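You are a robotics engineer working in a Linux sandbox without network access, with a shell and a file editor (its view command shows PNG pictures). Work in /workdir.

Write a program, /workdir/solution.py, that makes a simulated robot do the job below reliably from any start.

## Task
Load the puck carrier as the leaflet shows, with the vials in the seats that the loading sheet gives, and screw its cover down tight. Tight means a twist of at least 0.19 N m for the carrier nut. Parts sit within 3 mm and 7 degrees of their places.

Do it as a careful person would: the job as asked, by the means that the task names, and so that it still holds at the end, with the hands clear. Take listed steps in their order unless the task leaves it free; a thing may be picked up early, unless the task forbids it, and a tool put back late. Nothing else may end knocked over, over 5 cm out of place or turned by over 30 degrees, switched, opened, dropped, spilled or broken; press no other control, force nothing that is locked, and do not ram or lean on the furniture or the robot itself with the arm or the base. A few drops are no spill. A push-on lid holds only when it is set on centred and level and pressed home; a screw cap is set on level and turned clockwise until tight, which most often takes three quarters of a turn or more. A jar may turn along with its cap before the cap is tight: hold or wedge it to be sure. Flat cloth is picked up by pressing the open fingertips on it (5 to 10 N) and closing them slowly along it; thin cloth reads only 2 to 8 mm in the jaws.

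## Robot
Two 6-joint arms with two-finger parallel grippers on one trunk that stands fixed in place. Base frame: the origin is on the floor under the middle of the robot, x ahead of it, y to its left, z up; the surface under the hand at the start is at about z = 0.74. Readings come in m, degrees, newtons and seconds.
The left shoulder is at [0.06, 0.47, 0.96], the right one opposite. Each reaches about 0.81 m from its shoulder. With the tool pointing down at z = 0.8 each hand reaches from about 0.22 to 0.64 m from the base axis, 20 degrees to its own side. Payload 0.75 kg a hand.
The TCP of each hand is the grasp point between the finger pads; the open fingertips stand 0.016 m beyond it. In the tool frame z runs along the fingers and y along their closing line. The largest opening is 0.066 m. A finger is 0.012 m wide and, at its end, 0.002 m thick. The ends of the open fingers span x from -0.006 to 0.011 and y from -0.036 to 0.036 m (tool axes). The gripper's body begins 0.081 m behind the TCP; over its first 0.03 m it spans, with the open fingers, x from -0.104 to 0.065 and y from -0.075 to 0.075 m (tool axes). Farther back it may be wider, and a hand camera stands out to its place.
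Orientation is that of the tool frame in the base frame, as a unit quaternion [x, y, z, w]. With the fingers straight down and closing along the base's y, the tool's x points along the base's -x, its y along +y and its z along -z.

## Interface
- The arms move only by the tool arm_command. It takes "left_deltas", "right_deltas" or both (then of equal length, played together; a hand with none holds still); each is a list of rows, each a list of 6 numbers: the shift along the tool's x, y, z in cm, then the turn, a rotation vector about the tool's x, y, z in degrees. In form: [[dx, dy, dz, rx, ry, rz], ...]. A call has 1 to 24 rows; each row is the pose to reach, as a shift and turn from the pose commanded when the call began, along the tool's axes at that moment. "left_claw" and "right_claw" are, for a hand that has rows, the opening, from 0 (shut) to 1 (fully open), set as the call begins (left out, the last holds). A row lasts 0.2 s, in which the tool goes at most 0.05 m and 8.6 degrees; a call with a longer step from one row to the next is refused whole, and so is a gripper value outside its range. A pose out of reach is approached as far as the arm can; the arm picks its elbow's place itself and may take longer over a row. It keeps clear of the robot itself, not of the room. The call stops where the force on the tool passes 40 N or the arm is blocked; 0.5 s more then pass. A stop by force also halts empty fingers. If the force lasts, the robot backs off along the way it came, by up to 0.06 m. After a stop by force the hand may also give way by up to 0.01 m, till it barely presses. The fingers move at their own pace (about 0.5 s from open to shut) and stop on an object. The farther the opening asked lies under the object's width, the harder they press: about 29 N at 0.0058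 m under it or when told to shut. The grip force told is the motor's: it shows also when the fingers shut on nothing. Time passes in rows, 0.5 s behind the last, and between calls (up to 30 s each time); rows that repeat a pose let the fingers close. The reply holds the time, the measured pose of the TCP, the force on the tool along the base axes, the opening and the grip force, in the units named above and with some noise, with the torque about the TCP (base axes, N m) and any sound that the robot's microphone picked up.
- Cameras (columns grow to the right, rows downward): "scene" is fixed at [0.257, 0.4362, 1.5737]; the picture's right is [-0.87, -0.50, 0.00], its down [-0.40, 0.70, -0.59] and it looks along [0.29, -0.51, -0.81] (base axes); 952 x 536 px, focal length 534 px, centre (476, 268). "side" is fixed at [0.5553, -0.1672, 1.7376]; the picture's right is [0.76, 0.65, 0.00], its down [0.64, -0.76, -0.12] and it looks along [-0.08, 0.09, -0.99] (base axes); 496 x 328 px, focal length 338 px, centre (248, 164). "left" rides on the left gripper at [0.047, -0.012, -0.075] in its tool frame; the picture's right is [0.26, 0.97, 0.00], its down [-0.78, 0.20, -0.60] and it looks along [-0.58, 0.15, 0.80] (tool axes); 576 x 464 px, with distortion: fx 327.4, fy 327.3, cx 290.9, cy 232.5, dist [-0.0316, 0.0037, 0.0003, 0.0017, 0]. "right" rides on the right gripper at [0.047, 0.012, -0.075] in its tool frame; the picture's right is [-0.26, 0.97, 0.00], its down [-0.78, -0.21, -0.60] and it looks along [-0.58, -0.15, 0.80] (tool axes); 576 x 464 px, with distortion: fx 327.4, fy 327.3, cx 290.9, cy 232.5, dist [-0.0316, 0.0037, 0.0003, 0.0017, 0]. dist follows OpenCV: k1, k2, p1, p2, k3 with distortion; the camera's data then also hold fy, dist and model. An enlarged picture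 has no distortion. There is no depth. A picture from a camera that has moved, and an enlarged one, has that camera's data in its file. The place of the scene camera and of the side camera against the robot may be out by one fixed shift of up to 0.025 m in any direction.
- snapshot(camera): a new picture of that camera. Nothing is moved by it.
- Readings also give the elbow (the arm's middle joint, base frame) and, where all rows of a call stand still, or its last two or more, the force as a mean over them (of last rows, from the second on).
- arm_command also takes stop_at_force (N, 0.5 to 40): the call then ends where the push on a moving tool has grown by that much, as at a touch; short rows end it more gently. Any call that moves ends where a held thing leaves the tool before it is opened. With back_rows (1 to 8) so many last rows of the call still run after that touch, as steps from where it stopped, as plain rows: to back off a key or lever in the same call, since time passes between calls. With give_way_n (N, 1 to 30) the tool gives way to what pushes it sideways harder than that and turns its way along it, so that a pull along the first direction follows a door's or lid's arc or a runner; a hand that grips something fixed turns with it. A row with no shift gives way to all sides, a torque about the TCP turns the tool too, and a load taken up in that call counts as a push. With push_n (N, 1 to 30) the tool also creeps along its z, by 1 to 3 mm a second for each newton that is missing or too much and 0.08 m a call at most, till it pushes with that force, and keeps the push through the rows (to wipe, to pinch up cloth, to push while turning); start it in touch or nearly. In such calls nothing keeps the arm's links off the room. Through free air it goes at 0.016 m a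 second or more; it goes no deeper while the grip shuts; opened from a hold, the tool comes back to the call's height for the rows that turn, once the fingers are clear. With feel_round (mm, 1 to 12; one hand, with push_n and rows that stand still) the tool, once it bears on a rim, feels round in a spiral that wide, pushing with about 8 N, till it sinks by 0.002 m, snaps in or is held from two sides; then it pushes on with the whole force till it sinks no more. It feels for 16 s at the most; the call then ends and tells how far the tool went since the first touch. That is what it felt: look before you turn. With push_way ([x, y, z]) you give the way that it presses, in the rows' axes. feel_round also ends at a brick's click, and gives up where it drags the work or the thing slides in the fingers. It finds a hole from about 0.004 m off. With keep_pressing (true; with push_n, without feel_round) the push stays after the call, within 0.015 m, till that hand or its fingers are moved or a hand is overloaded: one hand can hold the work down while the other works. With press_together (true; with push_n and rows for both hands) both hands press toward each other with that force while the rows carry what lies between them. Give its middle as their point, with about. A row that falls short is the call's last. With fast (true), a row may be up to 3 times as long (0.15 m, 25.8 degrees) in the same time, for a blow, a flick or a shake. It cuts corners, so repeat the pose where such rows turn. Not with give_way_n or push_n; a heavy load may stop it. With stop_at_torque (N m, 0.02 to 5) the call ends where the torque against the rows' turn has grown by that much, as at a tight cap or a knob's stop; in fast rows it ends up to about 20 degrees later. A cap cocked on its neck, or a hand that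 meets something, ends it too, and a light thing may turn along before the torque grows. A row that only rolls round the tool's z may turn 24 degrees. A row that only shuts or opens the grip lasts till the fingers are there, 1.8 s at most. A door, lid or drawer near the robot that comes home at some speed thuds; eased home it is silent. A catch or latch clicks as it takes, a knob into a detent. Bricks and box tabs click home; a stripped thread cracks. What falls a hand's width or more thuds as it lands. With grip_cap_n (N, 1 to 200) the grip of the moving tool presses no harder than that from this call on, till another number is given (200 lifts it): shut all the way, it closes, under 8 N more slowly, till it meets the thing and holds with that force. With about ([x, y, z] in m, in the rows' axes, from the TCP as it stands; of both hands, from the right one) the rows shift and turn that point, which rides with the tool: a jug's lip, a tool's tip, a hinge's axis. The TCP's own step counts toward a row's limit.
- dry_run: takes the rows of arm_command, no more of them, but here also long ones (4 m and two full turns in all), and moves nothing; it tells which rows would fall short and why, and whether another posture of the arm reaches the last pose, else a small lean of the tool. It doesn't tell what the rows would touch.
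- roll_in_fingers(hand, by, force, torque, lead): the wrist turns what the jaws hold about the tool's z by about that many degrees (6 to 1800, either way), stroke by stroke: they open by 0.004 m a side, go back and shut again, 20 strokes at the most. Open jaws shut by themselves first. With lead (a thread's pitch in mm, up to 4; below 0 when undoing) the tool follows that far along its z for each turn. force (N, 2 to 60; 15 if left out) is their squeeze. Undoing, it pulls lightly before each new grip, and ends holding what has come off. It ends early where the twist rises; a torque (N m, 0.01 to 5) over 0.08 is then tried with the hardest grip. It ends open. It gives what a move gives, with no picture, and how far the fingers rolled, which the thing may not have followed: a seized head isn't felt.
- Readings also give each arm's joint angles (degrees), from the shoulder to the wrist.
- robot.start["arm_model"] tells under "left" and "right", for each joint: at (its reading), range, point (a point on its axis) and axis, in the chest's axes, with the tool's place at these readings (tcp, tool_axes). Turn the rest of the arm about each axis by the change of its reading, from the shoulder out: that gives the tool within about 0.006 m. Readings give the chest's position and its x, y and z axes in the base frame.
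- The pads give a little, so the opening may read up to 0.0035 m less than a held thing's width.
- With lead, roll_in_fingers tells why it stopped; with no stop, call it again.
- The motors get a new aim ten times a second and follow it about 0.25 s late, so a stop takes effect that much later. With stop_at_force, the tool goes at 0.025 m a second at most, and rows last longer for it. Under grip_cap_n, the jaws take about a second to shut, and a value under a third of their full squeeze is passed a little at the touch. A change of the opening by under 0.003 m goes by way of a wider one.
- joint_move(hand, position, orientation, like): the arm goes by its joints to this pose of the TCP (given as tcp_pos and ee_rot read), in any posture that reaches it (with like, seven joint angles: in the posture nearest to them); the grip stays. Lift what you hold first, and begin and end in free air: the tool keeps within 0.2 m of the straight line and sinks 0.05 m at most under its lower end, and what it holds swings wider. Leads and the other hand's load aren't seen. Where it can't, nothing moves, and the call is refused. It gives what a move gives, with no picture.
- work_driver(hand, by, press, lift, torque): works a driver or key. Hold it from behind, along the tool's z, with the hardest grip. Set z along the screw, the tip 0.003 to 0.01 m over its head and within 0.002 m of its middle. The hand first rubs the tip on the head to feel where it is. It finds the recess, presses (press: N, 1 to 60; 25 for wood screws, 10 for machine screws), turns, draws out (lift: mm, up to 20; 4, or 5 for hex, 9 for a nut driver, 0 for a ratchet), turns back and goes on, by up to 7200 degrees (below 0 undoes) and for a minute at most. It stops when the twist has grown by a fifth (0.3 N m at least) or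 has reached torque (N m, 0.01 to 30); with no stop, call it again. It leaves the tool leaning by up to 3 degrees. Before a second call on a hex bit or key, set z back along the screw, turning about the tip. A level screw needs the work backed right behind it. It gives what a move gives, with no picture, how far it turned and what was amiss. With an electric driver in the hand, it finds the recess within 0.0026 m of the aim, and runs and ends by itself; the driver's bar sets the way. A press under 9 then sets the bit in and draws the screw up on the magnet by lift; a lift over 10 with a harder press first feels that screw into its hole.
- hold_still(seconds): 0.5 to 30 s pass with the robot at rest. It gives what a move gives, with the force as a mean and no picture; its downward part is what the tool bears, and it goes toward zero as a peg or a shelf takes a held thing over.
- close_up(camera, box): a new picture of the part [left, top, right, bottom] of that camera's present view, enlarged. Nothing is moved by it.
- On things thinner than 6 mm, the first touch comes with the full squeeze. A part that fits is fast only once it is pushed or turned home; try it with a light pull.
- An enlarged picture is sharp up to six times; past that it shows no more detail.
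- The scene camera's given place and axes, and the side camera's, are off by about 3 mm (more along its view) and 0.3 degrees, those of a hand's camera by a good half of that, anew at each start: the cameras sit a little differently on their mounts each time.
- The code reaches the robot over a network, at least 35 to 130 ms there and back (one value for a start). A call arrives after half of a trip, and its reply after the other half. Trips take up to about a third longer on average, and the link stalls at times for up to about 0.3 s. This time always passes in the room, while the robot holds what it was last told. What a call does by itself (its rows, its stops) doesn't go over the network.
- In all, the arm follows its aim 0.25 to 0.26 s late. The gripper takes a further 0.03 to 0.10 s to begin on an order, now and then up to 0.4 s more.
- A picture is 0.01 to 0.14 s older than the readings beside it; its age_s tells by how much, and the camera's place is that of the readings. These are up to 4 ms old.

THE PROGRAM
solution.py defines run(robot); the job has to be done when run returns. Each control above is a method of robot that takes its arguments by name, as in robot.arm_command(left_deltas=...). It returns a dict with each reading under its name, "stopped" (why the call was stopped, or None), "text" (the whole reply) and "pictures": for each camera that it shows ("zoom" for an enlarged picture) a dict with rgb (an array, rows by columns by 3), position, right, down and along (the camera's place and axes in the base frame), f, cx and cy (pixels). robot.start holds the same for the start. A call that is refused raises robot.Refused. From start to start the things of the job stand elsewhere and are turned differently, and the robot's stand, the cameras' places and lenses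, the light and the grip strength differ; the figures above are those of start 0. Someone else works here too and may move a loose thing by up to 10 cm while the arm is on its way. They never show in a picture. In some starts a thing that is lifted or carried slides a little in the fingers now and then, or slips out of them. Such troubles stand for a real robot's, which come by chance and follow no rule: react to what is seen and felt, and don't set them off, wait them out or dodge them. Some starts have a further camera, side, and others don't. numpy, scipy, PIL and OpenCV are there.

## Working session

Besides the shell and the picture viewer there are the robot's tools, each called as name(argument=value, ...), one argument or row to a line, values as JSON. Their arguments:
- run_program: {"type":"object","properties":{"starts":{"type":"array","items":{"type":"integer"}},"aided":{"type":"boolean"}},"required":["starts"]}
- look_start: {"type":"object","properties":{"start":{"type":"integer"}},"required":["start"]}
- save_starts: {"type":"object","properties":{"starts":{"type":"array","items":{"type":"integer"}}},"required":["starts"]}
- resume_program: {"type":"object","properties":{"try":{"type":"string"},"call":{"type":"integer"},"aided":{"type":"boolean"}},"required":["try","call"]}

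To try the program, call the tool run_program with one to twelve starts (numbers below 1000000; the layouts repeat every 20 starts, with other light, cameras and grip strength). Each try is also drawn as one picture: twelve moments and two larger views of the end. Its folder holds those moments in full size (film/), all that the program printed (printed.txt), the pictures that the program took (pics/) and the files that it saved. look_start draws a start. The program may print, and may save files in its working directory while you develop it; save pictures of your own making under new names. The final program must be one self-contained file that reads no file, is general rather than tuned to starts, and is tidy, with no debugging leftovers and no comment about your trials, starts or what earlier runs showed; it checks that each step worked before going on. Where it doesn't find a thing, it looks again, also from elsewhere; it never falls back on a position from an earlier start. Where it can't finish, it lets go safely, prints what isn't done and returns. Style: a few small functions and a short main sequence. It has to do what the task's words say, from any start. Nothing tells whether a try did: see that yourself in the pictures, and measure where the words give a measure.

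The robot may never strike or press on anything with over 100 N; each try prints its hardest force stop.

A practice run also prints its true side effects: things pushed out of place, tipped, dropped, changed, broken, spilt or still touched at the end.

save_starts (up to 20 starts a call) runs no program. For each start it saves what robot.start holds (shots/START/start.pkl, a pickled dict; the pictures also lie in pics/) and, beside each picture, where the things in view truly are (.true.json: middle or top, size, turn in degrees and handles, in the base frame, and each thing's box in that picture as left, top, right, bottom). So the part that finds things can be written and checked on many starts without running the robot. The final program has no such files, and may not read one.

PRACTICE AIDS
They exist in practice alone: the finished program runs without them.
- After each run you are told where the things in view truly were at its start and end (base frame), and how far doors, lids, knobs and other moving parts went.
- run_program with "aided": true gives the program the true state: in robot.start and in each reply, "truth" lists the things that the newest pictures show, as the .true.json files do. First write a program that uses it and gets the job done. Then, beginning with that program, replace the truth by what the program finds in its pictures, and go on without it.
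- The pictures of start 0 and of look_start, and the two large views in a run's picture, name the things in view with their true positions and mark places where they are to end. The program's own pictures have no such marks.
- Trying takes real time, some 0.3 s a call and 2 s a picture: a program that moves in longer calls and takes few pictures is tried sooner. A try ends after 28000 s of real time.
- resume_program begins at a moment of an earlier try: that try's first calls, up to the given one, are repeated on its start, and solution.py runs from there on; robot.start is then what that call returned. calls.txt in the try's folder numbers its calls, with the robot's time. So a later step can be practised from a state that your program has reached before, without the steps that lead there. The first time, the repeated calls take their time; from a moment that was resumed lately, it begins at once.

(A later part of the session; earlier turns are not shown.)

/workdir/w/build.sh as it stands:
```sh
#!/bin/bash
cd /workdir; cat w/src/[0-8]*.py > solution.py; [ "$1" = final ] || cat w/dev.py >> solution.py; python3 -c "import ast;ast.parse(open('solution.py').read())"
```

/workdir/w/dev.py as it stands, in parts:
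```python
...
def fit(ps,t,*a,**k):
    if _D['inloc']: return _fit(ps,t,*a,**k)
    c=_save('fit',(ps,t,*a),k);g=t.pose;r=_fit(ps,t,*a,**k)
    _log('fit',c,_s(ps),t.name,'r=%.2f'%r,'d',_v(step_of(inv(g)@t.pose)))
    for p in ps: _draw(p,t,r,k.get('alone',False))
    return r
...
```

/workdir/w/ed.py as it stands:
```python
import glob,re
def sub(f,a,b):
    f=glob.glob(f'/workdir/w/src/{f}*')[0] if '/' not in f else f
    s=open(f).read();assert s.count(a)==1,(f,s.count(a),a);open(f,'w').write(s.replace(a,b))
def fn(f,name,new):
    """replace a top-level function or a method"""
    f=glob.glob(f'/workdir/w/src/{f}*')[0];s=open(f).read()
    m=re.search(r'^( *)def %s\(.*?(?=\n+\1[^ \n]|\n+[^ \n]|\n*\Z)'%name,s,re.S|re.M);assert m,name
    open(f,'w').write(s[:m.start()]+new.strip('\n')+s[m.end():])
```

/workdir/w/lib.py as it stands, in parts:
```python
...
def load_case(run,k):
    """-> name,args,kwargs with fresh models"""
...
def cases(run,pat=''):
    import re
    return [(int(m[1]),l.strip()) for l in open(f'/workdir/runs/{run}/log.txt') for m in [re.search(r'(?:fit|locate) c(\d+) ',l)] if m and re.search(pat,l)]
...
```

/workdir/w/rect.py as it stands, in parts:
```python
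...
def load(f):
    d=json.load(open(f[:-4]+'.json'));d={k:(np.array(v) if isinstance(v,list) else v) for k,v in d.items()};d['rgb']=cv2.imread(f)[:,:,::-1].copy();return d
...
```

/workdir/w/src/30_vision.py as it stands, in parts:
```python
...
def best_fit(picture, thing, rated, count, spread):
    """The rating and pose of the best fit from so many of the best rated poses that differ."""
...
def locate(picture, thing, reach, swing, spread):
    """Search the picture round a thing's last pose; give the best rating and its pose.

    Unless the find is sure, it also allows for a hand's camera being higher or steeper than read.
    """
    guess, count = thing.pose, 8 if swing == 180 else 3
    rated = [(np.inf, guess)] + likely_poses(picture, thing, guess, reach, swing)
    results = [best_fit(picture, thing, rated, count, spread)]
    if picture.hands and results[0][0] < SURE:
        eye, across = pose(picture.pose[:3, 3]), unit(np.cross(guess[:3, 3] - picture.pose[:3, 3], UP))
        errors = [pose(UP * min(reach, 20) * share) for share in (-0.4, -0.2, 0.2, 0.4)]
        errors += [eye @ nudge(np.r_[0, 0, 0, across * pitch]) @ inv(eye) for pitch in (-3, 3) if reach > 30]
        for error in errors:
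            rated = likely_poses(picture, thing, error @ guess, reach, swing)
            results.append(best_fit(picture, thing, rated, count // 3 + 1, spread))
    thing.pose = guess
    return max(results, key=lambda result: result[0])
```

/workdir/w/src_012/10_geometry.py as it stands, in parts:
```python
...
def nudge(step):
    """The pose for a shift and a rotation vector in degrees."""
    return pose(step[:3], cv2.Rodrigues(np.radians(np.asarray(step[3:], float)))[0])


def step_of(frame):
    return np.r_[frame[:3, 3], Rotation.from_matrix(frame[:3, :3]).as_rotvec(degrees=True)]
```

```bash
cd /workdir && python3 - <<'EOF'
exec(open('w/ed.py').read())
sub('30','''            results.append(best_fit(picture, thing, rated, count // 3 + 1, spread))
''','''            results.append(best_fit(picture, thing, rated, count // 3 + 1, spread))
    results.append(best_fit(picture, thing, results, 1, spread))
''')
EOF
cat > w/t9.py <<'EOF'
exec(open('/workdir/w/lib.py').read())
cv2.setNumThreads(1);T=0;N=0;rng=np.random.default_rng(0)
for run in sys.argv[1:]:
  gf=f'/workdir/w/gold_{run}.pkl';G=pickle.load(open(gf,'rb')) if os.path.exists(gf) else {}
  for k,l in cases(run,'locate'):
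    if ', 180' in l or 'vial (' in l or 'r=0.0' in l: continue
    n,a,kw=load_case(run,k);p,t=a[:2];g=t.pose;t0=time.process_time()
    r,F=locate(*a);T+=time.process_time()-t0;N+=1
    if k not in G:
        b=(r,F)
        for i in range(14):
            t.pose=b[1]@nudge(rng.normal(0,(1.5,1.5,1.5,.7,.7,.7)));x=fit([p],t,a[4])
            if x>b[0]: b=(x,t.pose)
        G[k]=b
    d=step_of(inv(G[k][1])@F)
    if G[k][0]>r+.015 and norm(d)>1 and G[k][0]>.33: print(run,k,t.name,a[2:4],'%.2f gold %.2f'%(r,G[k][0]),d)
  pickle.dump(G,open(gf,'wb'))
print(N,T)
EOF
export OMP_NUM_THREADS=1 OPENBLAS_NUM_THREADS=1; python3 w/t9.py 012_start4 012_start3 012_start1 012_start2 > w/o1 & python3 w/t9.py 011_start0 011_start1; wait; cat w/o1
```

```text
148 119.86593360399985
012_start4 20 carrier (25, 40) 0.25 gold 0.66 [-2.64  4.58 -3.04 -0.33 -0.04  7.72]
012_start4 26 carrier (25, 40) 0.39 gold 0.49 [-1.12 -1.02  1.53 -0.1   0.49  0.74]
012_start4 33 cover (20, 6) 0.40 gold 0.48 [-6.57 -0.01 -0.31  0.87  0.68  0.04]
012_start4 36 cover (5, 0) 0.40 gold 0.42 [-2.97 -2.26  3.35  0.56  1.44  1.  ]
012_start3 22 carrier (25, 40) 0.24 gold 0.48 [ 1.09  6.65 -1.99  1.62  0.6  -7.47]
012_start2 74 nut (5, 0) 0.54 gold 0.58 [ 1.55  0.47 -0.8   2.92 -6.08 -2.02]
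012_start2 80 nut (5, 0) 0.55 gold 0.57 [ 0.6   0.05 -0.56 -0.15 -0.68 -0.  ]
119 84.99427889399993
```

```bash
cd /workdir && w/build.sh && df -h . | tail -1
```

```text
/dev/vda        252G  2.4G   79G   3% /
```

run_program(
  starts=[6,7,8,9,10,11,12,13],
)

```text
start 6: the program ran to its end; ended at 967 s after 691 calls; force stops 0; side effects: none; picture: runs/016_start6/film.png
truly, at the start (base frame, m): puck carrier middle [0.543, -0.048, 0.779], turned -90.0 degrees; orange vial puck middle [0.481, 0.162, 0.763], turned 91.0 degrees; teal vial puck middle [0.466, 0.281, 0.763], turned -77.0 degrees; red sample vial middle [0.592, -0.284, 0.763], turned 87.0 degrees; yellow sample vial middle [0.546, -0.206, 0.763], turned 87.0 degrees; blue sample vial middle [0.539, -0.358, 0.763], turned 87.0 degrees; green sample vial middle [0.596, -0.208, 0.763], turned 87.0 degrees; black sample vial middle [0.542, -0.282, 0.763], turned 87.0 degrees; green sample vial middle [0.541, -0.32, 0.763], turned 87.0 degrees; blue sample vial middle [0.589, -0.36, 0.763], turned 87.0 degrees; red sample vial middle [0.544, -0.244, 0.763], turned 87.0 degrees; yellow sample vial middle [0.591, -0.322, 0.763], turned 87.0 degrees; carrier cover middle [0.601, 0.237, 0.763], turned -83.0 degrees; carrier nut middle [0.528, 0.228, 0.76], turned 97.0 degrees; vial board middle [0.507, -0.28, 0.746], turned -93.0 degrees; puck board middle [0.533, 0.229, 0.75], turned -83.0 degrees
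truly, at the end (base frame, m): puck carrier middle [0.341, -0.007, 0.779], turned -47.0 degrees; orange vial puck middle [0.311, 0.027, 0.763], turned 132.0 degrees; teal vial puck middle [0.371, -0.04, 0.763], turned -47.0 degrees; red sample vial middle [0.325, 0.011, 0.778], turned 75.0 degrees; yellow sample vial middle [0.352, -0.049, 0.778], turned 113.0 degrees; blue sample vial middle [0.381, -0.021, 0.778], turned 121.0 degrees; green sample vial middle [0.308, 0.047, 0.778], turned 76.0 degrees; black sample vial middle [0.33, 0.035, 0.778], turned 137.0 degrees; green sample vial middle [0.357, -0.025, 0.778], turned 155.0 degrees; blue sample vial middle [0.29, 0.031, 0.778], turned 143.0 degrees; red sample vial middle [0.374, -0.06, 0.778], turned 114.0 degrees; yellow sample vial middle [0.301, 0.009, 0.778], turned 138.0 degrees; carrier cover middle [0.341, -0.008, 0.803], turned -47.0 degrees; carrier nut middle [0.341, -0.007, 0.815], turned 1.0 degrees; vial board middle [0.507, -0.281, 0.746], turned -93.0 degrees; puck board middle [0.533, 0.229, 0.75], turned -83.0 degrees

start 7: the program ran to its end; ended at 126 s after 74 calls; force stops 0; side effects: none; picture: runs/016_start7/film.png
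truly, at the start (base frame, m): puck carrier middle [0.54, -0.052, 0.779], turned -81.0 degrees; orange vial puck middle [0.467, 0.149, 0.763], turned 85.0 degrees; teal vial puck middle [0.464, 0.27, 0.763], turned -83.0 degrees; red sample vial middle [0.592, -0.294, 0.763], turned 88.0 degrees; yellow sample vial middle [0.545, -0.216, 0.763], turned 88.0 degrees; blue sample vial middle [0.54, -0.368, 0.763], turned 88.0 degrees; green sample vial middle [0.595, -0.218, 0.763], turned 88.0 degrees; black sample vial middle [0.542, -0.292, 0.763], turned 88.0 degrees; green sample vial middle [0.541, -0.33, 0.763], turned 88.0 degrees; blue sample vial middle [0.59, -0.37, 0.763], turned 88.0 degrees; red sample vial middle [0.544, -0.254, 0.763], turned 88.0 degrees; yellow sample vial middle [0.591, -0.332, 0.763], turned 88.0 degrees; carrier cover middle [0.594, 0.213, 0.763], turned -89.0 degrees; carrier nut middle [0.521, 0.211, 0.76], turned 91.0 degrees; puck board middle [0.526, 0.211, 0.75], turned -89.0 degrees; vial board middle [0.508, -0.291, 0.746], turned -92.0 degrees
truly, at the end (base frame, m): puck carrier middle [0.317, 0.024, 0.779], turned -107.0 degrees; orange vial puck middle [0.459, 0.151, 0.763], turned 82.0 degrees; teal vial puck middle [0.464, 0.27, 0.763], turned -83.0 degrees; red sample vial middle [0.592, -0.294, 0.763], turned 88.0 degrees; yellow sample vial middle [0.545, -0.216, 0.763], turned 88.0 degrees; blue sample vial middle [0.54, -0.368, 0.763], turned 88.0 degrees; green sample vial middle [0.595, -0.218, 0.763], turned 88.0 degrees; black sample vial middle [0.542, -0.292, 0.763], turned 88.0 degrees; green sample vial middle [0.541, -0.33, 0.763], turned 88.0 degrees; blue sample vial middle [0.59, -0.37, 0.763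], turned 88.0 degrees; red sample vial middle [0.544, -0.254, 0.763], turned 88.0 degrees; yellow sample vial middle [0.591, -0.332, 0.763], turned 88.0 degrees; carrier cover middle [0.594, 0.213, 0.763], turned -89.0 degrees; carrier nut middle [0.521, 0.211, 0.76], turned 91.0 degrees; puck board middle [0.526, 0.211, 0.75], turned -89.0 degrees; vial board middle [0.508, -0.291, 0.746], turned -92.0 degrees
TROUBLE the left arm was stopped: stopped in row 9 (left hand): the held thing left the tool; the commanded pose is now the measured one

start 8: the program ran to its end; ended at 541 s after 393 calls; force stops 0; side effects: none; picture: runs/016_start8/film.png
truly, at the start (base frame, m): puck carrier middle [0.527, -0.047, 0.779], turned -97.0 degrees; orange vial puck middle [0.461, 0.172, 0.763], turned 75.0 degrees; teal vial puck middle [0.479, 0.291, 0.763], turned -93.0 degrees; red sample vial middle [0.628, -0.272, 0.763], turned 88.0 degrees; yellow sample vial middle [0.58, -0.195, 0.763], turned 88.0 degrees; blue sample vial middle [0.576, -0.347, 0.763], turned 88.0 degrees; green sample vial middle [0.63, -0.196, 0.763], turned 88.0 degrees; black sample vial middle [0.578, -0.271, 0.763], turned 88.0 degrees; green sample vial middle [0.577, -0.309, 0.763], turned 88.0 degrees; blue sample vial middle [0.626, -0.348, 0.763], turned 88.0 degrees; red sample vial middle [0.579, -0.233, 0.763], turned 88.0 degrees; yellow sample vial middle [0.627, -0.31, 0.763], turned 88.0 degrees; carrier cover middle [0.596, 0.212, 0.763], turned -99.0 degrees; carrier nut middle [0.524, 0.223, 0.76], turned 81.0 degrees; puck board middle [0.529, 0.222, 0.75], turned -99.0 degrees; vial board middle [0.543, -0.27, 0.746], turned -92.0 degrees
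truly, at the end (base frame, m): puck carrier middle [0.318, -0.006, 0.779], turned -75.0 degrees; orange vial puck middle [0.305, 0.038, 0.763], turned 105.0 degrees; teal vial puck middle [0.33, -0.048, 0.763], turned -73.0 degrees; red sample vial middle [0.311, 0.018, 0.778], turned 173.0 degrees; yellow sample vial middle [0.309, -0.048, 0.778], turned 118.0 degrees; blue sample vial middle [0.347, -0.036, 0.778], turned 131.0 degrees; green sample vial middle [0.63, -0.196, 0.763], turned 89.0 degrees; black sample vial middle [0.578, -0.271, 0.763], turned 89.0 degrees; green sample vial middle [0.324, -0.028, 0.778], turned 131.0 degrees; blue sample vial middle [0.289, 0.052, 0.778], turned 143.0 degrees; red sample vial middle [0.323, -0.068, 0.778], turned 80.0 degrees; yellow sample vial middle [0.288, 0.027, 0.778], turned 138.0 degrees; carrier cover middle [0.596, 0.212, 0.763], turned -99.0 degrees; carrier nut middle [0.524, 0.223, 0.76], turned 81.0 degrees; puck board middle [0.529, 0.222, 0.75], turned -99.0 degrees; vial board middle [0.543, -0.27, 0.746], turned -91.0 degrees
TROUBLE the red vial does not sit in its place

start 9: the program ran to its end; ended at 843 s after 623 calls; force stops 0; side effects: none; picture: runs/016_start9/film.png
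truly, at the start (base frame, m): puck carrier middle [0.531, -0.021, 0.779], turned -100.0 degrees; orange vial puck middle [0.487, 0.171, 0.763], turned 85.0 degrees; teal vial puck middle [0.485, 0.292, 0.763], turned -83.0 degrees; red sample vial middle [0.593, -0.287, 0.763], turned 86.0 degrees; yellow sample vial middle [0.549, -0.208, 0.763], turned 86.0 degrees; blue sample vial middle [0.538, -0.359, 0.763], turned 86.0 degrees; green sample vial middle [0.599, -0.211, 0.763], turned 86.0 degrees; black sample vial middle [0.543, -0.283, 0.763], turned 86.0 degrees; green sample vial middle [0.541, -0.321, 0.763], turned 86.0 degrees; blue sample vial middle [0.588, -0.363, 0.763], turned 86.0 degrees; red sample vial middle [0.546, -0.245, 0.763], turned 86.0 degrees; yellow sample vial middle [0.59, -0.325, 0.763], turned 86.0 degrees; carrier cover middle [0.614, 0.234, 0.763], turned -89.0 degrees; carrier nut middle [0.541, 0.233, 0.76], turned 91.0 degrees; vial board middle [0.508, -0.281, 0.746], turned -94.0 degrees; purple sample vial middle [0.596, -0.249, 0.763], turned 86.0 degrees
truly, at the end (base frame, m): puck carrier middle [0.318, -0.007, 0.779], turned -133.0 degrees; orange vial puck middle [0.349, 0.026, 0.763], turned 46.0 degrees; teal vial puck middle [0.287, -0.04, 0.763], turned -130.0 degrees; red sample vial middle [0.335, 0.011, 0.778], turned 108.0 degrees; yellow sample vial middle [0.276, -0.022, 0.778], turned 102.0 degrees; blue sample vial middle [0.306, -0.048, 0.778], turned 123.0 degrees; green sample vial middle [0.369, 0.03, 0.778], turned 118.0 degrees; black sample vial middle [0.359, 0.008, 0.778], turned -177.0 degrees; green sample vial middle [0.301, -0.024, 0.778], turned 160.0 degrees; blue sample vial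 middle [0.352, 0.047, 0.778], turned 125.0 degrees; red sample vial middle [0.267, -0.046, 0.778], turned 145.0 degrees; yellow sample vial middle [0.33, 0.036, 0.778], turned 133.0 degrees; carrier cover middle [0.318, -0.008, 0.803], turned -133.0 degrees; carrier nut middle [0.318, -0.007, 0.815], turned -13.0 degrees; vial board middle [0.508, -0.281, 0.746], turned -94.0 degrees; puck board middle [0.546, 0.233, 0.75], turned -89.0 degrees

start 10: the program ran to its end; ended at 37 s after 22 calls; force stops 0; side effects: none; picture: runs/016_start10/film.png
truly, at the start (base frame, m): puck carrier middle [0.539, -0.032, 0.779], turned -65.0 degrees; orange vial puck middle [0.479, 0.158, 0.763], turned 84.0 degrees; teal vial puck middle [0.48, 0.278, 0.763], turned -84.0 degrees; red sample vial middle [0.624, -0.293, 0.763], turned 95.0 degrees; yellow sample vial middle [0.568, -0.222, 0.763], turned 95.0 degrees; blue sample vial middle [0.582, -0.373, 0.763], turned 95.0 degrees; green sample vial middle [0.617, -0.217, 0.763], turned 95.0 degrees; black sample vial middle [0.575, -0.297, 0.763], turned 95.0 degrees; green sample vial middle [0.578, -0.335, 0.763], turned 95.0 degrees; blue sample vial middle [0.631, -0.368, 0.763], turned 95.0 degrees; red sample vial middle [0.571, -0.259, 0.763], turned 95.0 degrees; yellow sample vial middle [0.628, -0.331, 0.763], turned 95.0 degrees; carrier cover middle [0.608, 0.218, 0.763], turned -90.0 degrees; carrier nut middle [0.535, 0.218, 0.76], turned 90.0 degrees; vial board middle [0.54, -0.3, 0.746], turned -85.0 degrees; purple sample vial middle [0.621, -0.255, 0.763], turned 95.0 degrees
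truly, at the end (base frame, m): puck carrier middle [0.539, -0.032, 0.779], turned -65.0 degrees; orange vial puck middle [0.479, 0.158, 0.763], turned 84.0 degrees; teal vial puck middle [0.48, 0.278, 0.763], turned -84.0 degrees; red sample vial middle [0.624, -0.293, 0.763], turned 95.0 degrees; yellow sample vial middle [0.568, -0.222, 0.763], turned 95.0 degrees; blue sample vial middle [0.582, -0.373, 0.763], turned 95.0 degrees; green sample vial middle [0.617, -0.217, 0.763], turned 95.0 degrees; black sample vial middle [0.575, -0.297, 0.763], turned 95.0 degrees; green sample vial middle [0.578, -0.335, 0.763], turned 95.0 degrees; blue sample vial middle [0.631, -0.368, 0.763], turned 95.0 degrees; red sample vial middle [0.571, -0.259, 0.763], turned 95.0 degrees; yellow sample vial middle [0.628, -0.331, 0.763], turned 95.0 degrees; carrier cover middle [0.608, 0.218, 0.763], turned -90.0 degrees; carrier nut middle [0.535, 0.218, 0.76], turned 90.0 degrees; purple sample vial middle [0.621, -0.255, 0.763], turned 95.0 degrees; carrier leaflet middle [0.789, -0.009, 0.873], turned -93.0 degrees
TROUBLE the right arm does not get where it is sent

start 11: the program ran to its end; ended at 924 s after 686 calls; force stops 0; side effects: none; picture: runs/016_start11/film.png
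truly, at the start (base frame, m): puck carrier middle [0.529, -0.053, 0.779], turned -82.0 degrees; orange vial puck middle [0.488, 0.182, 0.763], turned 98.0 degrees; teal vial puck middle [0.46, 0.299, 0.763], turned -70.0 degrees; red sample vial middle [0.621, -0.287, 0.763], turned 90.0 degrees; yellow sample vial middle [0.571, -0.212, 0.763], turned 90.0 degrees; blue sample vial middle [0.571, -0.364, 0.763], turned 90.0 degrees; green sample vial middle [0.621, -0.211, 0.763], turned 90.0 degrees; black sample vial middle [0.571, -0.288, 0.763], turned 90.0 degrees; green sample vial middle [0.571, -0.326, 0.763], turned 90.0 degrees; blue sample vial middle [0.621, -0.363, 0.763], turned 90.0 degrees; red sample vial middle [0.571, -0.25, 0.763], turned 90.0 degrees; yellow sample vial middle [0.621, -0.325, 0.763], turned 90.0 degrees; carrier cover middle [0.598, 0.271, 0.763], turned -76.0 degrees; carrier nut middle [0.527, 0.254, 0.76], turned 104.0 degrees; vial board middle [0.536, -0.288, 0.746], turned -90.0 degrees; purple sample vial middle [0.621, -0.249, 0.763], turned 90.0 degrees
truly, at the end (base frame, m): puck carrier middle [0.315, 0.011, 0.779], turned -65.0 degrees; orange vial puck middle [0.296, 0.052, 0.763], turned 117.0 degrees; teal vial puck middle [0.333, -0.029, 0.763], turned -65.0 degrees; red sample vial middle [0.305, 0.034, 0.778], turned 59.0 degrees; yellow sample vial middle [0.313, -0.032, 0.778], turned 122.0 degrees; blue sample vial middle [0.349, -0.015, 0.778], turned 136.0 degrees; green sample vial middle [0.299, 0.074, 0.778], turned -170.0 degrees; black sample vial middle [0.316, 0.056, 0.778], turned 133.0 degrees; green sample vial middle [0.324, -0.01, 0.778], turned 144.0 degrees; blue sample vial middle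 [0.277, 0.062, 0.778], turned 149.0 degrees; red sample vial middle [0.329, -0.049, 0.778], turned 103.0 degrees; yellow sample vial middle [0.28, 0.038, 0.778], turned 142.0 degrees; carrier cover middle [0.315, 0.011, 0.803], turned -65.0 degrees; carrier nut middle [0.315, 0.011, 0.815], turned 0.0 degrees; vial board middle [0.535, -0.288, 0.746], turned -90.0 degrees; puck board middle [0.532, 0.255, 0.75], turned -76.0 degrees

start 12: the program ran to its end; ended at 610 s after 468 calls; force stops 0; side effects: none; picture: runs/016_start12/film.png
truly, at the start (base frame, m): puck carrier middle [0.536, -0.019, 0.779], turned -102.0 degrees; orange vial puck middle [0.475, 0.149, 0.763], turned 90.0 degrees; teal vial puck middle [0.463, 0.269, 0.763], turned -78.0 degrees; red sample vial middle [0.625, -0.293, 0.763], turned 85.0 degrees; yellow sample vial middle [0.582, -0.213, 0.763], turned 85.0 degrees; blue sample vial middle [0.569, -0.365, 0.763], turned 85.0 degrees; green sample vial middle [0.631, -0.218, 0.763], turned 85.0 degrees; black sample vial middle [0.575, -0.289, 0.763], turned 85.0 degrees; green sample vial middle [0.572, -0.327, 0.763], turned 85.0 degrees; blue sample vial middle [0.618, -0.369, 0.763], turned 85.0 degrees; red sample vial middle [0.578, -0.251, 0.763], turned 85.0 degrees; yellow sample vial middle [0.622, -0.331, 0.763], turned 85.0 degrees; carrier cover middle [0.597, 0.222, 0.763], turned -84.0 degrees; carrier nut middle [0.524, 0.214, 0.76], turned 96.0 degrees; vial board middle [0.54, -0.286, 0.746], turned -95.0 degrees; purple sample vial middle [0.628, -0.256, 0.763], turned 85.0 degrees
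truly, at the end (base frame, m): puck carrier middle [0.316, 0.017, 0.779], turned -91.0 degrees; orange vial puck middle [0.318, 0.063, 0.763], turned 87.0 degrees; teal vial puck middle [0.315, -0.028, 0.763], turned -93.0 degrees; red sample vial middle [0.317, 0.042, 0.778], turned 150.0 degrees; yellow sample vial middle [0.295, -0.022, 0.778], turned 120.0 degrees; blue sample vial middle [0.335, -0.023, 0.778], turned 130.0 degrees; green sample vial middle [0.331, 0.079, 0.778], turned 153.0 degrees; black sample vial middle [0.338, 0.055, 0.778], turned 107.0 degrees; green sample vial middle [0.316, -0.008, 0.778], turned 119.0 degrees; blue sample vial middle [0.306, 0.08, 0.778], turned 140.0 degrees; red sample vial middle [0.302, -0.045, 0.778], turned -179.0 degrees; yellow sample vial middle [0.298, 0.057, 0.778], turned 126.0 degrees; carrier cover middle [0.597, 0.222, 0.763], turned -84.0 degrees; carrier nut middle [0.524, 0.214, 0.76], turned 96.0 degrees; puck board middle [0.529, 0.215, 0.75], turned -84.0 degrees; vial board middle [0.54, -0.286, 0.746], turned -95.0 degrees
TROUBLE the left arm was stopped: stopped in row 11 (left hand): the arm was blocked (hand on the other arm); the commanded pose is now the measured one

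start 13: the program ran to its end; ended at 933 s after 698 calls; force stops 0; side effects: none; picture: runs/016_start13/film.png
truly, at the start (base frame, m): puck carrier middle [0.543, -0.033, 0.779], turned -93.0 degrees; orange vial puck middle [0.467, 0.154, 0.763], turned 82.0 degrees; teal vial puck middle [0.472, 0.274, 0.763], turned -86.0 degrees; red sample vial middle [0.617, -0.281, 0.763], turned 86.0 degrees; yellow sample vial middle [0.573, -0.202, 0.763], turned 86.0 degrees; blue sample vial middle [0.562, -0.353, 0.763], turned 86.0 degrees; green sample vial middle [0.623, -0.205, 0.763], turned 86.0 degrees; black sample vial middle [0.568, -0.277, 0.763], turned 86.0 degrees; green sample vial middle [0.565, -0.315, 0.763], turned 86.0 degrees; blue sample vial middle [0.612, -0.357, 0.763], turned 86.0 degrees; red sample vial middle [0.57, -0.239, 0.763], turned 86.0 degrees; yellow sample vial middle [0.615, -0.319, 0.763], turned 86.0 degrees; carrier cover middle [0.598, 0.208, 0.763], turned -92.0 degrees; carrier nut middle [0.525, 0.212, 0.76], turned 88.0 degrees; vial board middle [0.533, -0.275, 0.746], turned -94.0 degrees; purple sample vial middle [0.62, -0.243, 0.763], turned 86.0 degrees
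truly, at the end (base frame, m): puck carrier middle [0.316, -0.007, 0.779], turned -93.0 degrees; orange vial puck middle [0.318, 0.038, 0.763], turned 88.0 degrees; teal vial puck middle [0.314, -0.051, 0.763], turned -94.0 degrees; red sample vial middle [0.317, 0.018, 0.778], turned 121.0 degrees; yellow sample vial middle [0.295, -0.043, 0.778], turned 119.0 degrees; blue sample vial middle [0.334, -0.047, 0.778], turned 127.0 degrees; green sample vial middle [0.332, 0.055, 0.778], turned 152.0 degrees; black sample vial middle [0.338, 0.032, 0.778], turned 104.0 degrees; green sample vial middle [0.316, -0.03, 0.778], turned 117.0 degrees; blue sample vial middle [0.307, 0.056, 0.778], turned 139.0 degrees; red sample vial middle [0.3, -0.068, 0.778], turned 178.0 degrees; yellow sample vial middle [0.298, 0.033, 0.778], turned 132.0 degrees; carrier cover middle [0.316, -0.007, 0.803], turned -92.0 degrees; carrier nut middle [0.316, -0.007, 0.815], turned -14.0 degrees; vial board middle [0.532, -0.275, 0.746], turned -94.0 degrees; puck board middle [0.53, 0.211, 0.75], turned -92.0 degrees
```

```bash
cd /workdir; cat w/build.sh; wc -l w/src/*; cat w/src/00_head* w/src/10_* w/src/20_*
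```

```text
#!/bin/bash
cd /workdir; cat w/src/[0-8]*.py > solution.py; [ "$1" = final ] || cat w/dev.py >> solution.py; python3 -c "import ast;ast.parse(open('solution.py').read())"
   13 w/src/00_head.py
   50 w/src/10_geometry.py
  156 w/src/20_things.py
  255 w/src/30_vision.py
  182 w/src/40_hand.py
  107 w/src/50_finding.py
  131 w/src/60_handling.py
  147 w/src/70_job.py
 1041 total
"""Load the puck carrier: pucks, vials, cover and nut, in the leaflet's order.

Lengths are in millimetres and angles in degrees. Each part is located by fitting its edges to a
picture. The hand that works measures both the part it holds and that part's place with its own
camera, so the errors of its motor readings cancel.
"""
import itertools

import cv2
import numpy as np
from numpy.linalg import inv, norm
from scipy.spatial.transform import Rotation

# ---------------------------------------------------------------- poses

UP = np.array([0.0, 0.0, 1.0])


def turn(axis, degrees):
    return Rotation.from_euler(axis, degrees, degrees=True).as_matrix()


def pose(place=(0, 0, 0), axes=np.eye(3)):
    result = np.eye(4)
    result[:3, :3], result[:3, 3] = axes, place
    return result


def flat(x, y, z, yaw=0.0):
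    return pose((x, y, z), turn("z", yaw))


def raised(frame, height):
    return pose(UP * height) @ frame


def apply(frame, points):
    return np.asarray(points, float) @ frame[:3, :3].T + frame[:3, 3]


def unit(vectors):
    return vectors / (norm(vectors, axis=-1, keepdims=True) + 1e-12)


def wrap(degrees):
    return (degrees + 180) % 360 - 180


def yaw_of(frame):
    return np.degrees(np.arctan2(frame[1, 0], frame[0, 0]))


def tilt_of(frame):
    return np.degrees(np.arccos(np.clip(frame[2, 2], -1, 1)))


def nudge(step):
    """The pose for a shift and a rotation vector in degrees."""
    return pose(step[:3], cv2.Rodrigues(np.radians(np.asarray(step[3:], float)))[0])


def step_of(frame):
    return np.r_[frame[:3, 3], Rotation.from_matrix(frame[:3, :3]).as_rotvec(degrees=True)]


# ---------------------------------------------------------------- the parts' shapes

TABLE = 740.0
WELL_X, PIN_X = 45.0, 75.5
WELL_FLOOR, DECK, POST_TOP, PIN_TOP, STUD_TOP = 10.0, 16.0, 58.0, 70.0, 76.3
PUCK_TOP, SEAT_FLOOR = 22.0, 6.0
VIAL_TOP, COVER_TOP, NUT_TOP, BOARD_TOP = 40.0, 8.0, 16.0, 12.0
SEATS = [apply(flat(0, 0, 0, 36 + 72 * k), (21, 0, 0))[:2] for k in range(5)]
WELLS = {"orange": flat(-WELL_X, 0, WELL_FLOOR, 180), "teal": flat(WELL_X, 0, WELL_FLOOR)}
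DIAGRAMS = [flat(45, -63.5, BOARD_TOP), flat(-45, -63.5, BOARD_TOP, 180)]
SLOTS = [flat(x, y, 3) for y in (35, 85) for x in range(-76, 77, 38)]


def line(start, end, count, facing=UP):
    """Edge samples: each row holds a point, the edge's direction and the side it is seen from."""
    start, end = np.array(start, float), np.array(end, float)
    points = start + (end - start) * (np.arange(count)[:, None] + 0.5) / count
    return np.c_[points, np.tile(np.r_[unit(end - start), facing], (count, 1))]


def arc(centre, radius, count, first=0, last=360, side=0):
    """A level arc that is seen from above or, with side 1 or -1, from its outside or inside."""
    angles = np.radians(first + (last - first) * (np.arange(count) + 0.5) / count)
    out = np.c_[np.cos(angles), np.sin(angles), np.zeros(count)]
    return np.c_[out * radius + centre, np.cross(UP, out), out * side + UP * (not side)]


def rectangle(half_x, half_y, z, corner, side=0):
    """The straight stretches of a rectangle with round corners."""
    edges = []
    for yaw, (out, half) in zip((0, 90, 180, 270), [(half_x, half_y), (half_y, half_x)] * 2):
        stretch = line((out, corner - half, z), (out, half - corner, z), int(half / 2), (side, 0, not side))
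        edges.append(carried(flat(0, 0, 0, yaw), stretch))
    return np.vstack(edges)


def carried(frame, edges):
    return np.c_[apply(frame, edges[:, :3]), edges[:, 3:6] @ frame[:3, :3].T, edges[:, 6:] @ frame[:3, :3].T]


class Thing:
    """A rigid part, with its origin in the middle of its foot.

    Rods and bulk are upright cylinders (x, y, radius, bottom, top) that hide what lies behind
    them; the flanks of rods also count as edges. Spots are points of known colour. Face is the
    height of most edges, and faint the contrast at which an edge counts half.
    """

    def __init__(self, name, edges, face, rods=(), bulk=(), spots=(), faint=0.08):
        self.name, self.edges, self.face, self.faint = name, np.vstack(edges), face, faint
        self.rods, self.bulk, self.spots = list(rods), list(bulk), list(spots)
        self.radius = norm(self.edges[:, :2], axis=1).max()
        self.round = np.allclose((self.edges[:, :2] * self.edges[:, 3:5]).sum(1), 0)
        self.parent, self.local, self.children = None, np.eye(4), []

    @property
    def pose(self):
        return self.parent.pose @ self.local if self.parent else self.local

    @pose.setter
    def pose(self, frame):
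        self.local = inv(self.parent.pose) @ frame if self.parent else frame

    def attach(self, parent, local=None):
        """Make it ride on another thing or a hand, or stand by itself if parent is None."""
        frame = self.pose
        if self.parent:
            self.parent.children.remove(self)
        if parent:
            parent.children.append(self)
        self.parent = parent
        self.pose = frame if local is None else parent.pose @ local

    def root(self):
        return self.parent.root() if isinstance(self.parent, Thing) else self

    def family(self):
        return [self] + [member for child in self.children for member in child.family()]


def make_carrier():
    edges = [rectangle(92, 44, DECK, 6), arc((0, 0, POST_TOP), 7, 20), arc((0, 0, STUD_TOP), 1.9, 10)]
    rods = [(0, 0, 7, DECK, POST_TOP), (0, 0, 3, POST_TOP, STUD_TOP - 1)]
    spots = []
    for colour, well in WELLS.items():
        x, pin = well[0, 3], np.sign(well[0, 3]) * PIN_X
        edges += [arc((x, 0, DECK), 35, 60), arc((pin, 0, PIN_TOP), 1.3, 8),
                  line((x - 20, -37.2, 16.7), (x + 20, -37.2, 16.7), 14),
                  line((x - 20, -44, 2.5), (x + 20, -44, 2.5), 14, (0, -1, 0))]
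        for end in (x - 20, x + 20):
            edges += [line((end, -37.2, 16.7), (end, -44, 16.7), 3),
                      line((end, -44, 4), (end, -44, DECK), 4, (0, -1, 0))]
        rods.append((pin, 0, 2.5, DECK, PIN_TOP - 1))
        spots += [((x + along, -41, 16.7), colour) for along in (-14, -7, 0, 7, 14)]
    return Thing("carrier", edges, DECK, rods, spots=spots)


def make_puck(colour):
    edges = [arc((*seat, PUCK_TOP), 6.25, 24) for seat in SEATS]
    for z, side in ((PUCK_TOP, 0), (0.5, 1)):
        edges += [arc((0, 0, z), 33.3, (last - first) // 4, first, last, side)
                  for first, last in ((6, 59), (121, 239), (301, 354))]
        edges += [line((-16, s * 28.85, z), (16, s * 28.85, z), 14, (0, s * side, not side)) for s in (1, -1)]
    edges += [line((27.2, y, PUCK_TOP), (33, y, PUCK_TOP), 5) for y in (3.3, -3.3)]
    edges.append(line((27.2, -3.3, PUCK_TOP), (27.2, 3.3, PUCK_TOP), 5))
    spots = [((*(-seat * scale), PUCK_TOP), colour) for seat in SEATS for scale in (0.4, 1.1)]
    bulk = [(0, 0, 28.4, 1, PUCK_TOP)] + [(x, y, 19, 1, PUCK_TOP) for x in (-10, 9) for y in (-9, 9)]
    return Thing(f"{colour} puck", edges, PUCK_TOP, bulk=bulk, spots=spots)


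def make_vial(colour):
    edges = [arc((0, 0, VIAL_TOP - 0.3), 5.8, 24, side=-1), arc((0, 0, 23), 6, 24, side=1),
             arc((0, 0, 0.5), 5.4, 24, side=1)]
    spots = [((x, y, VIAL_TOP), colour) for x, y in ((2, 0), (-1, 2), (-1, -2))] if colour else []
    return Thing(f"{colour} vial", edges, VIAL_TOP - 8, [(0, 0, 5.7, 1, 22), (0, 0, 6, 23, 39)], spots=spots)


def make_board():
    edges = [rectangle(105, 110, BOARD_TOP, 12), carried(flat(0, -57.5, 0), rectangle(95, 42.5, BOARD_TOP, 0))]
    edges += [arc((*slot[:2, 3], BOARD_TOP), 6.5, 16) for slot in SLOTS]
    for diagram in DIAGRAMS:
        edges += [arc(diagram[:3, 3], radius, 32) for radius in (30.5, 33.5)]
        edges += [arc(apply(diagram, (*seat, 0)), 8, 16) for seat in SEATS]
    return Thing("vial board", edges, BOARD_TOP, bulk=[(*slot[:2, 3], 20, 0, BOARD_TOP) for slot in SLOTS])


def make_cover():
    edges = [rectangle(87, 28, COVER_TOP, 6), rectangle(87, 28, 0, 6, side=1)]
    for x, radius in ((-PIN_X, 3.3), (0, 4), (PIN_X, 3.3)):
        edges += [arc((x, 0, z), radius, 16) for z in (0, COVER_TOP)]
    return Thing("cover", edges, COVER_TOP, faint=0.03)


def make_nut():
    edges = [arc((0, 0, NUT_TOP - 0.2), 11.8, 48), arc((0, 0, NUT_TOP), 3.7, 24),
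             arc((0, 0, 6.5), 12.2, 40, side=1)]
    return Thing("nut", edges, NUT_TOP, [(0, 0, 12.2, 6.5, NUT_TOP - 1)], faint=0.05)


def make_fingers(opening):
    corners = [((8.4, 2.9, 15), (14.6, 15.5, -15)), ((8.4, -0.1, 15), (-1, -0.1, 15)),
               ((-1, -0.1, 15), (-18.7, 4.7, -35)), ((2.3, 1.9, -2.5), (-9.4, 5, -35))]
    edges = [line(*[(x, side * (y + opening / 2), z) for x, y, z in ends], 24, -UP)
             for ends in corners for side in (1, -1)]
    return Thing("fingers", edges, 0, faint=0.2)


def finger_gap(points, opening):
    """About how far points, given in the tool's frame, lie outside the fingers."""
    x, out, back = points[..., 0], np.abs(points[..., 1]) - opening / 2, 15.5 - points[..., 2]
    wedge = np.max([-back, back - 85, x - 7.6 - 0.24 * back, -1 - 0.35 * back - x], axis=0)
    knuckle = np.hypot(x - 16, back - 68) - 13
    across = np.maximum(0.1 * back - out, out - np.minimum(1.8 + 0.43 * back, 28))
    return np.maximum(np.minimum(wedge, knuckle), across)
```

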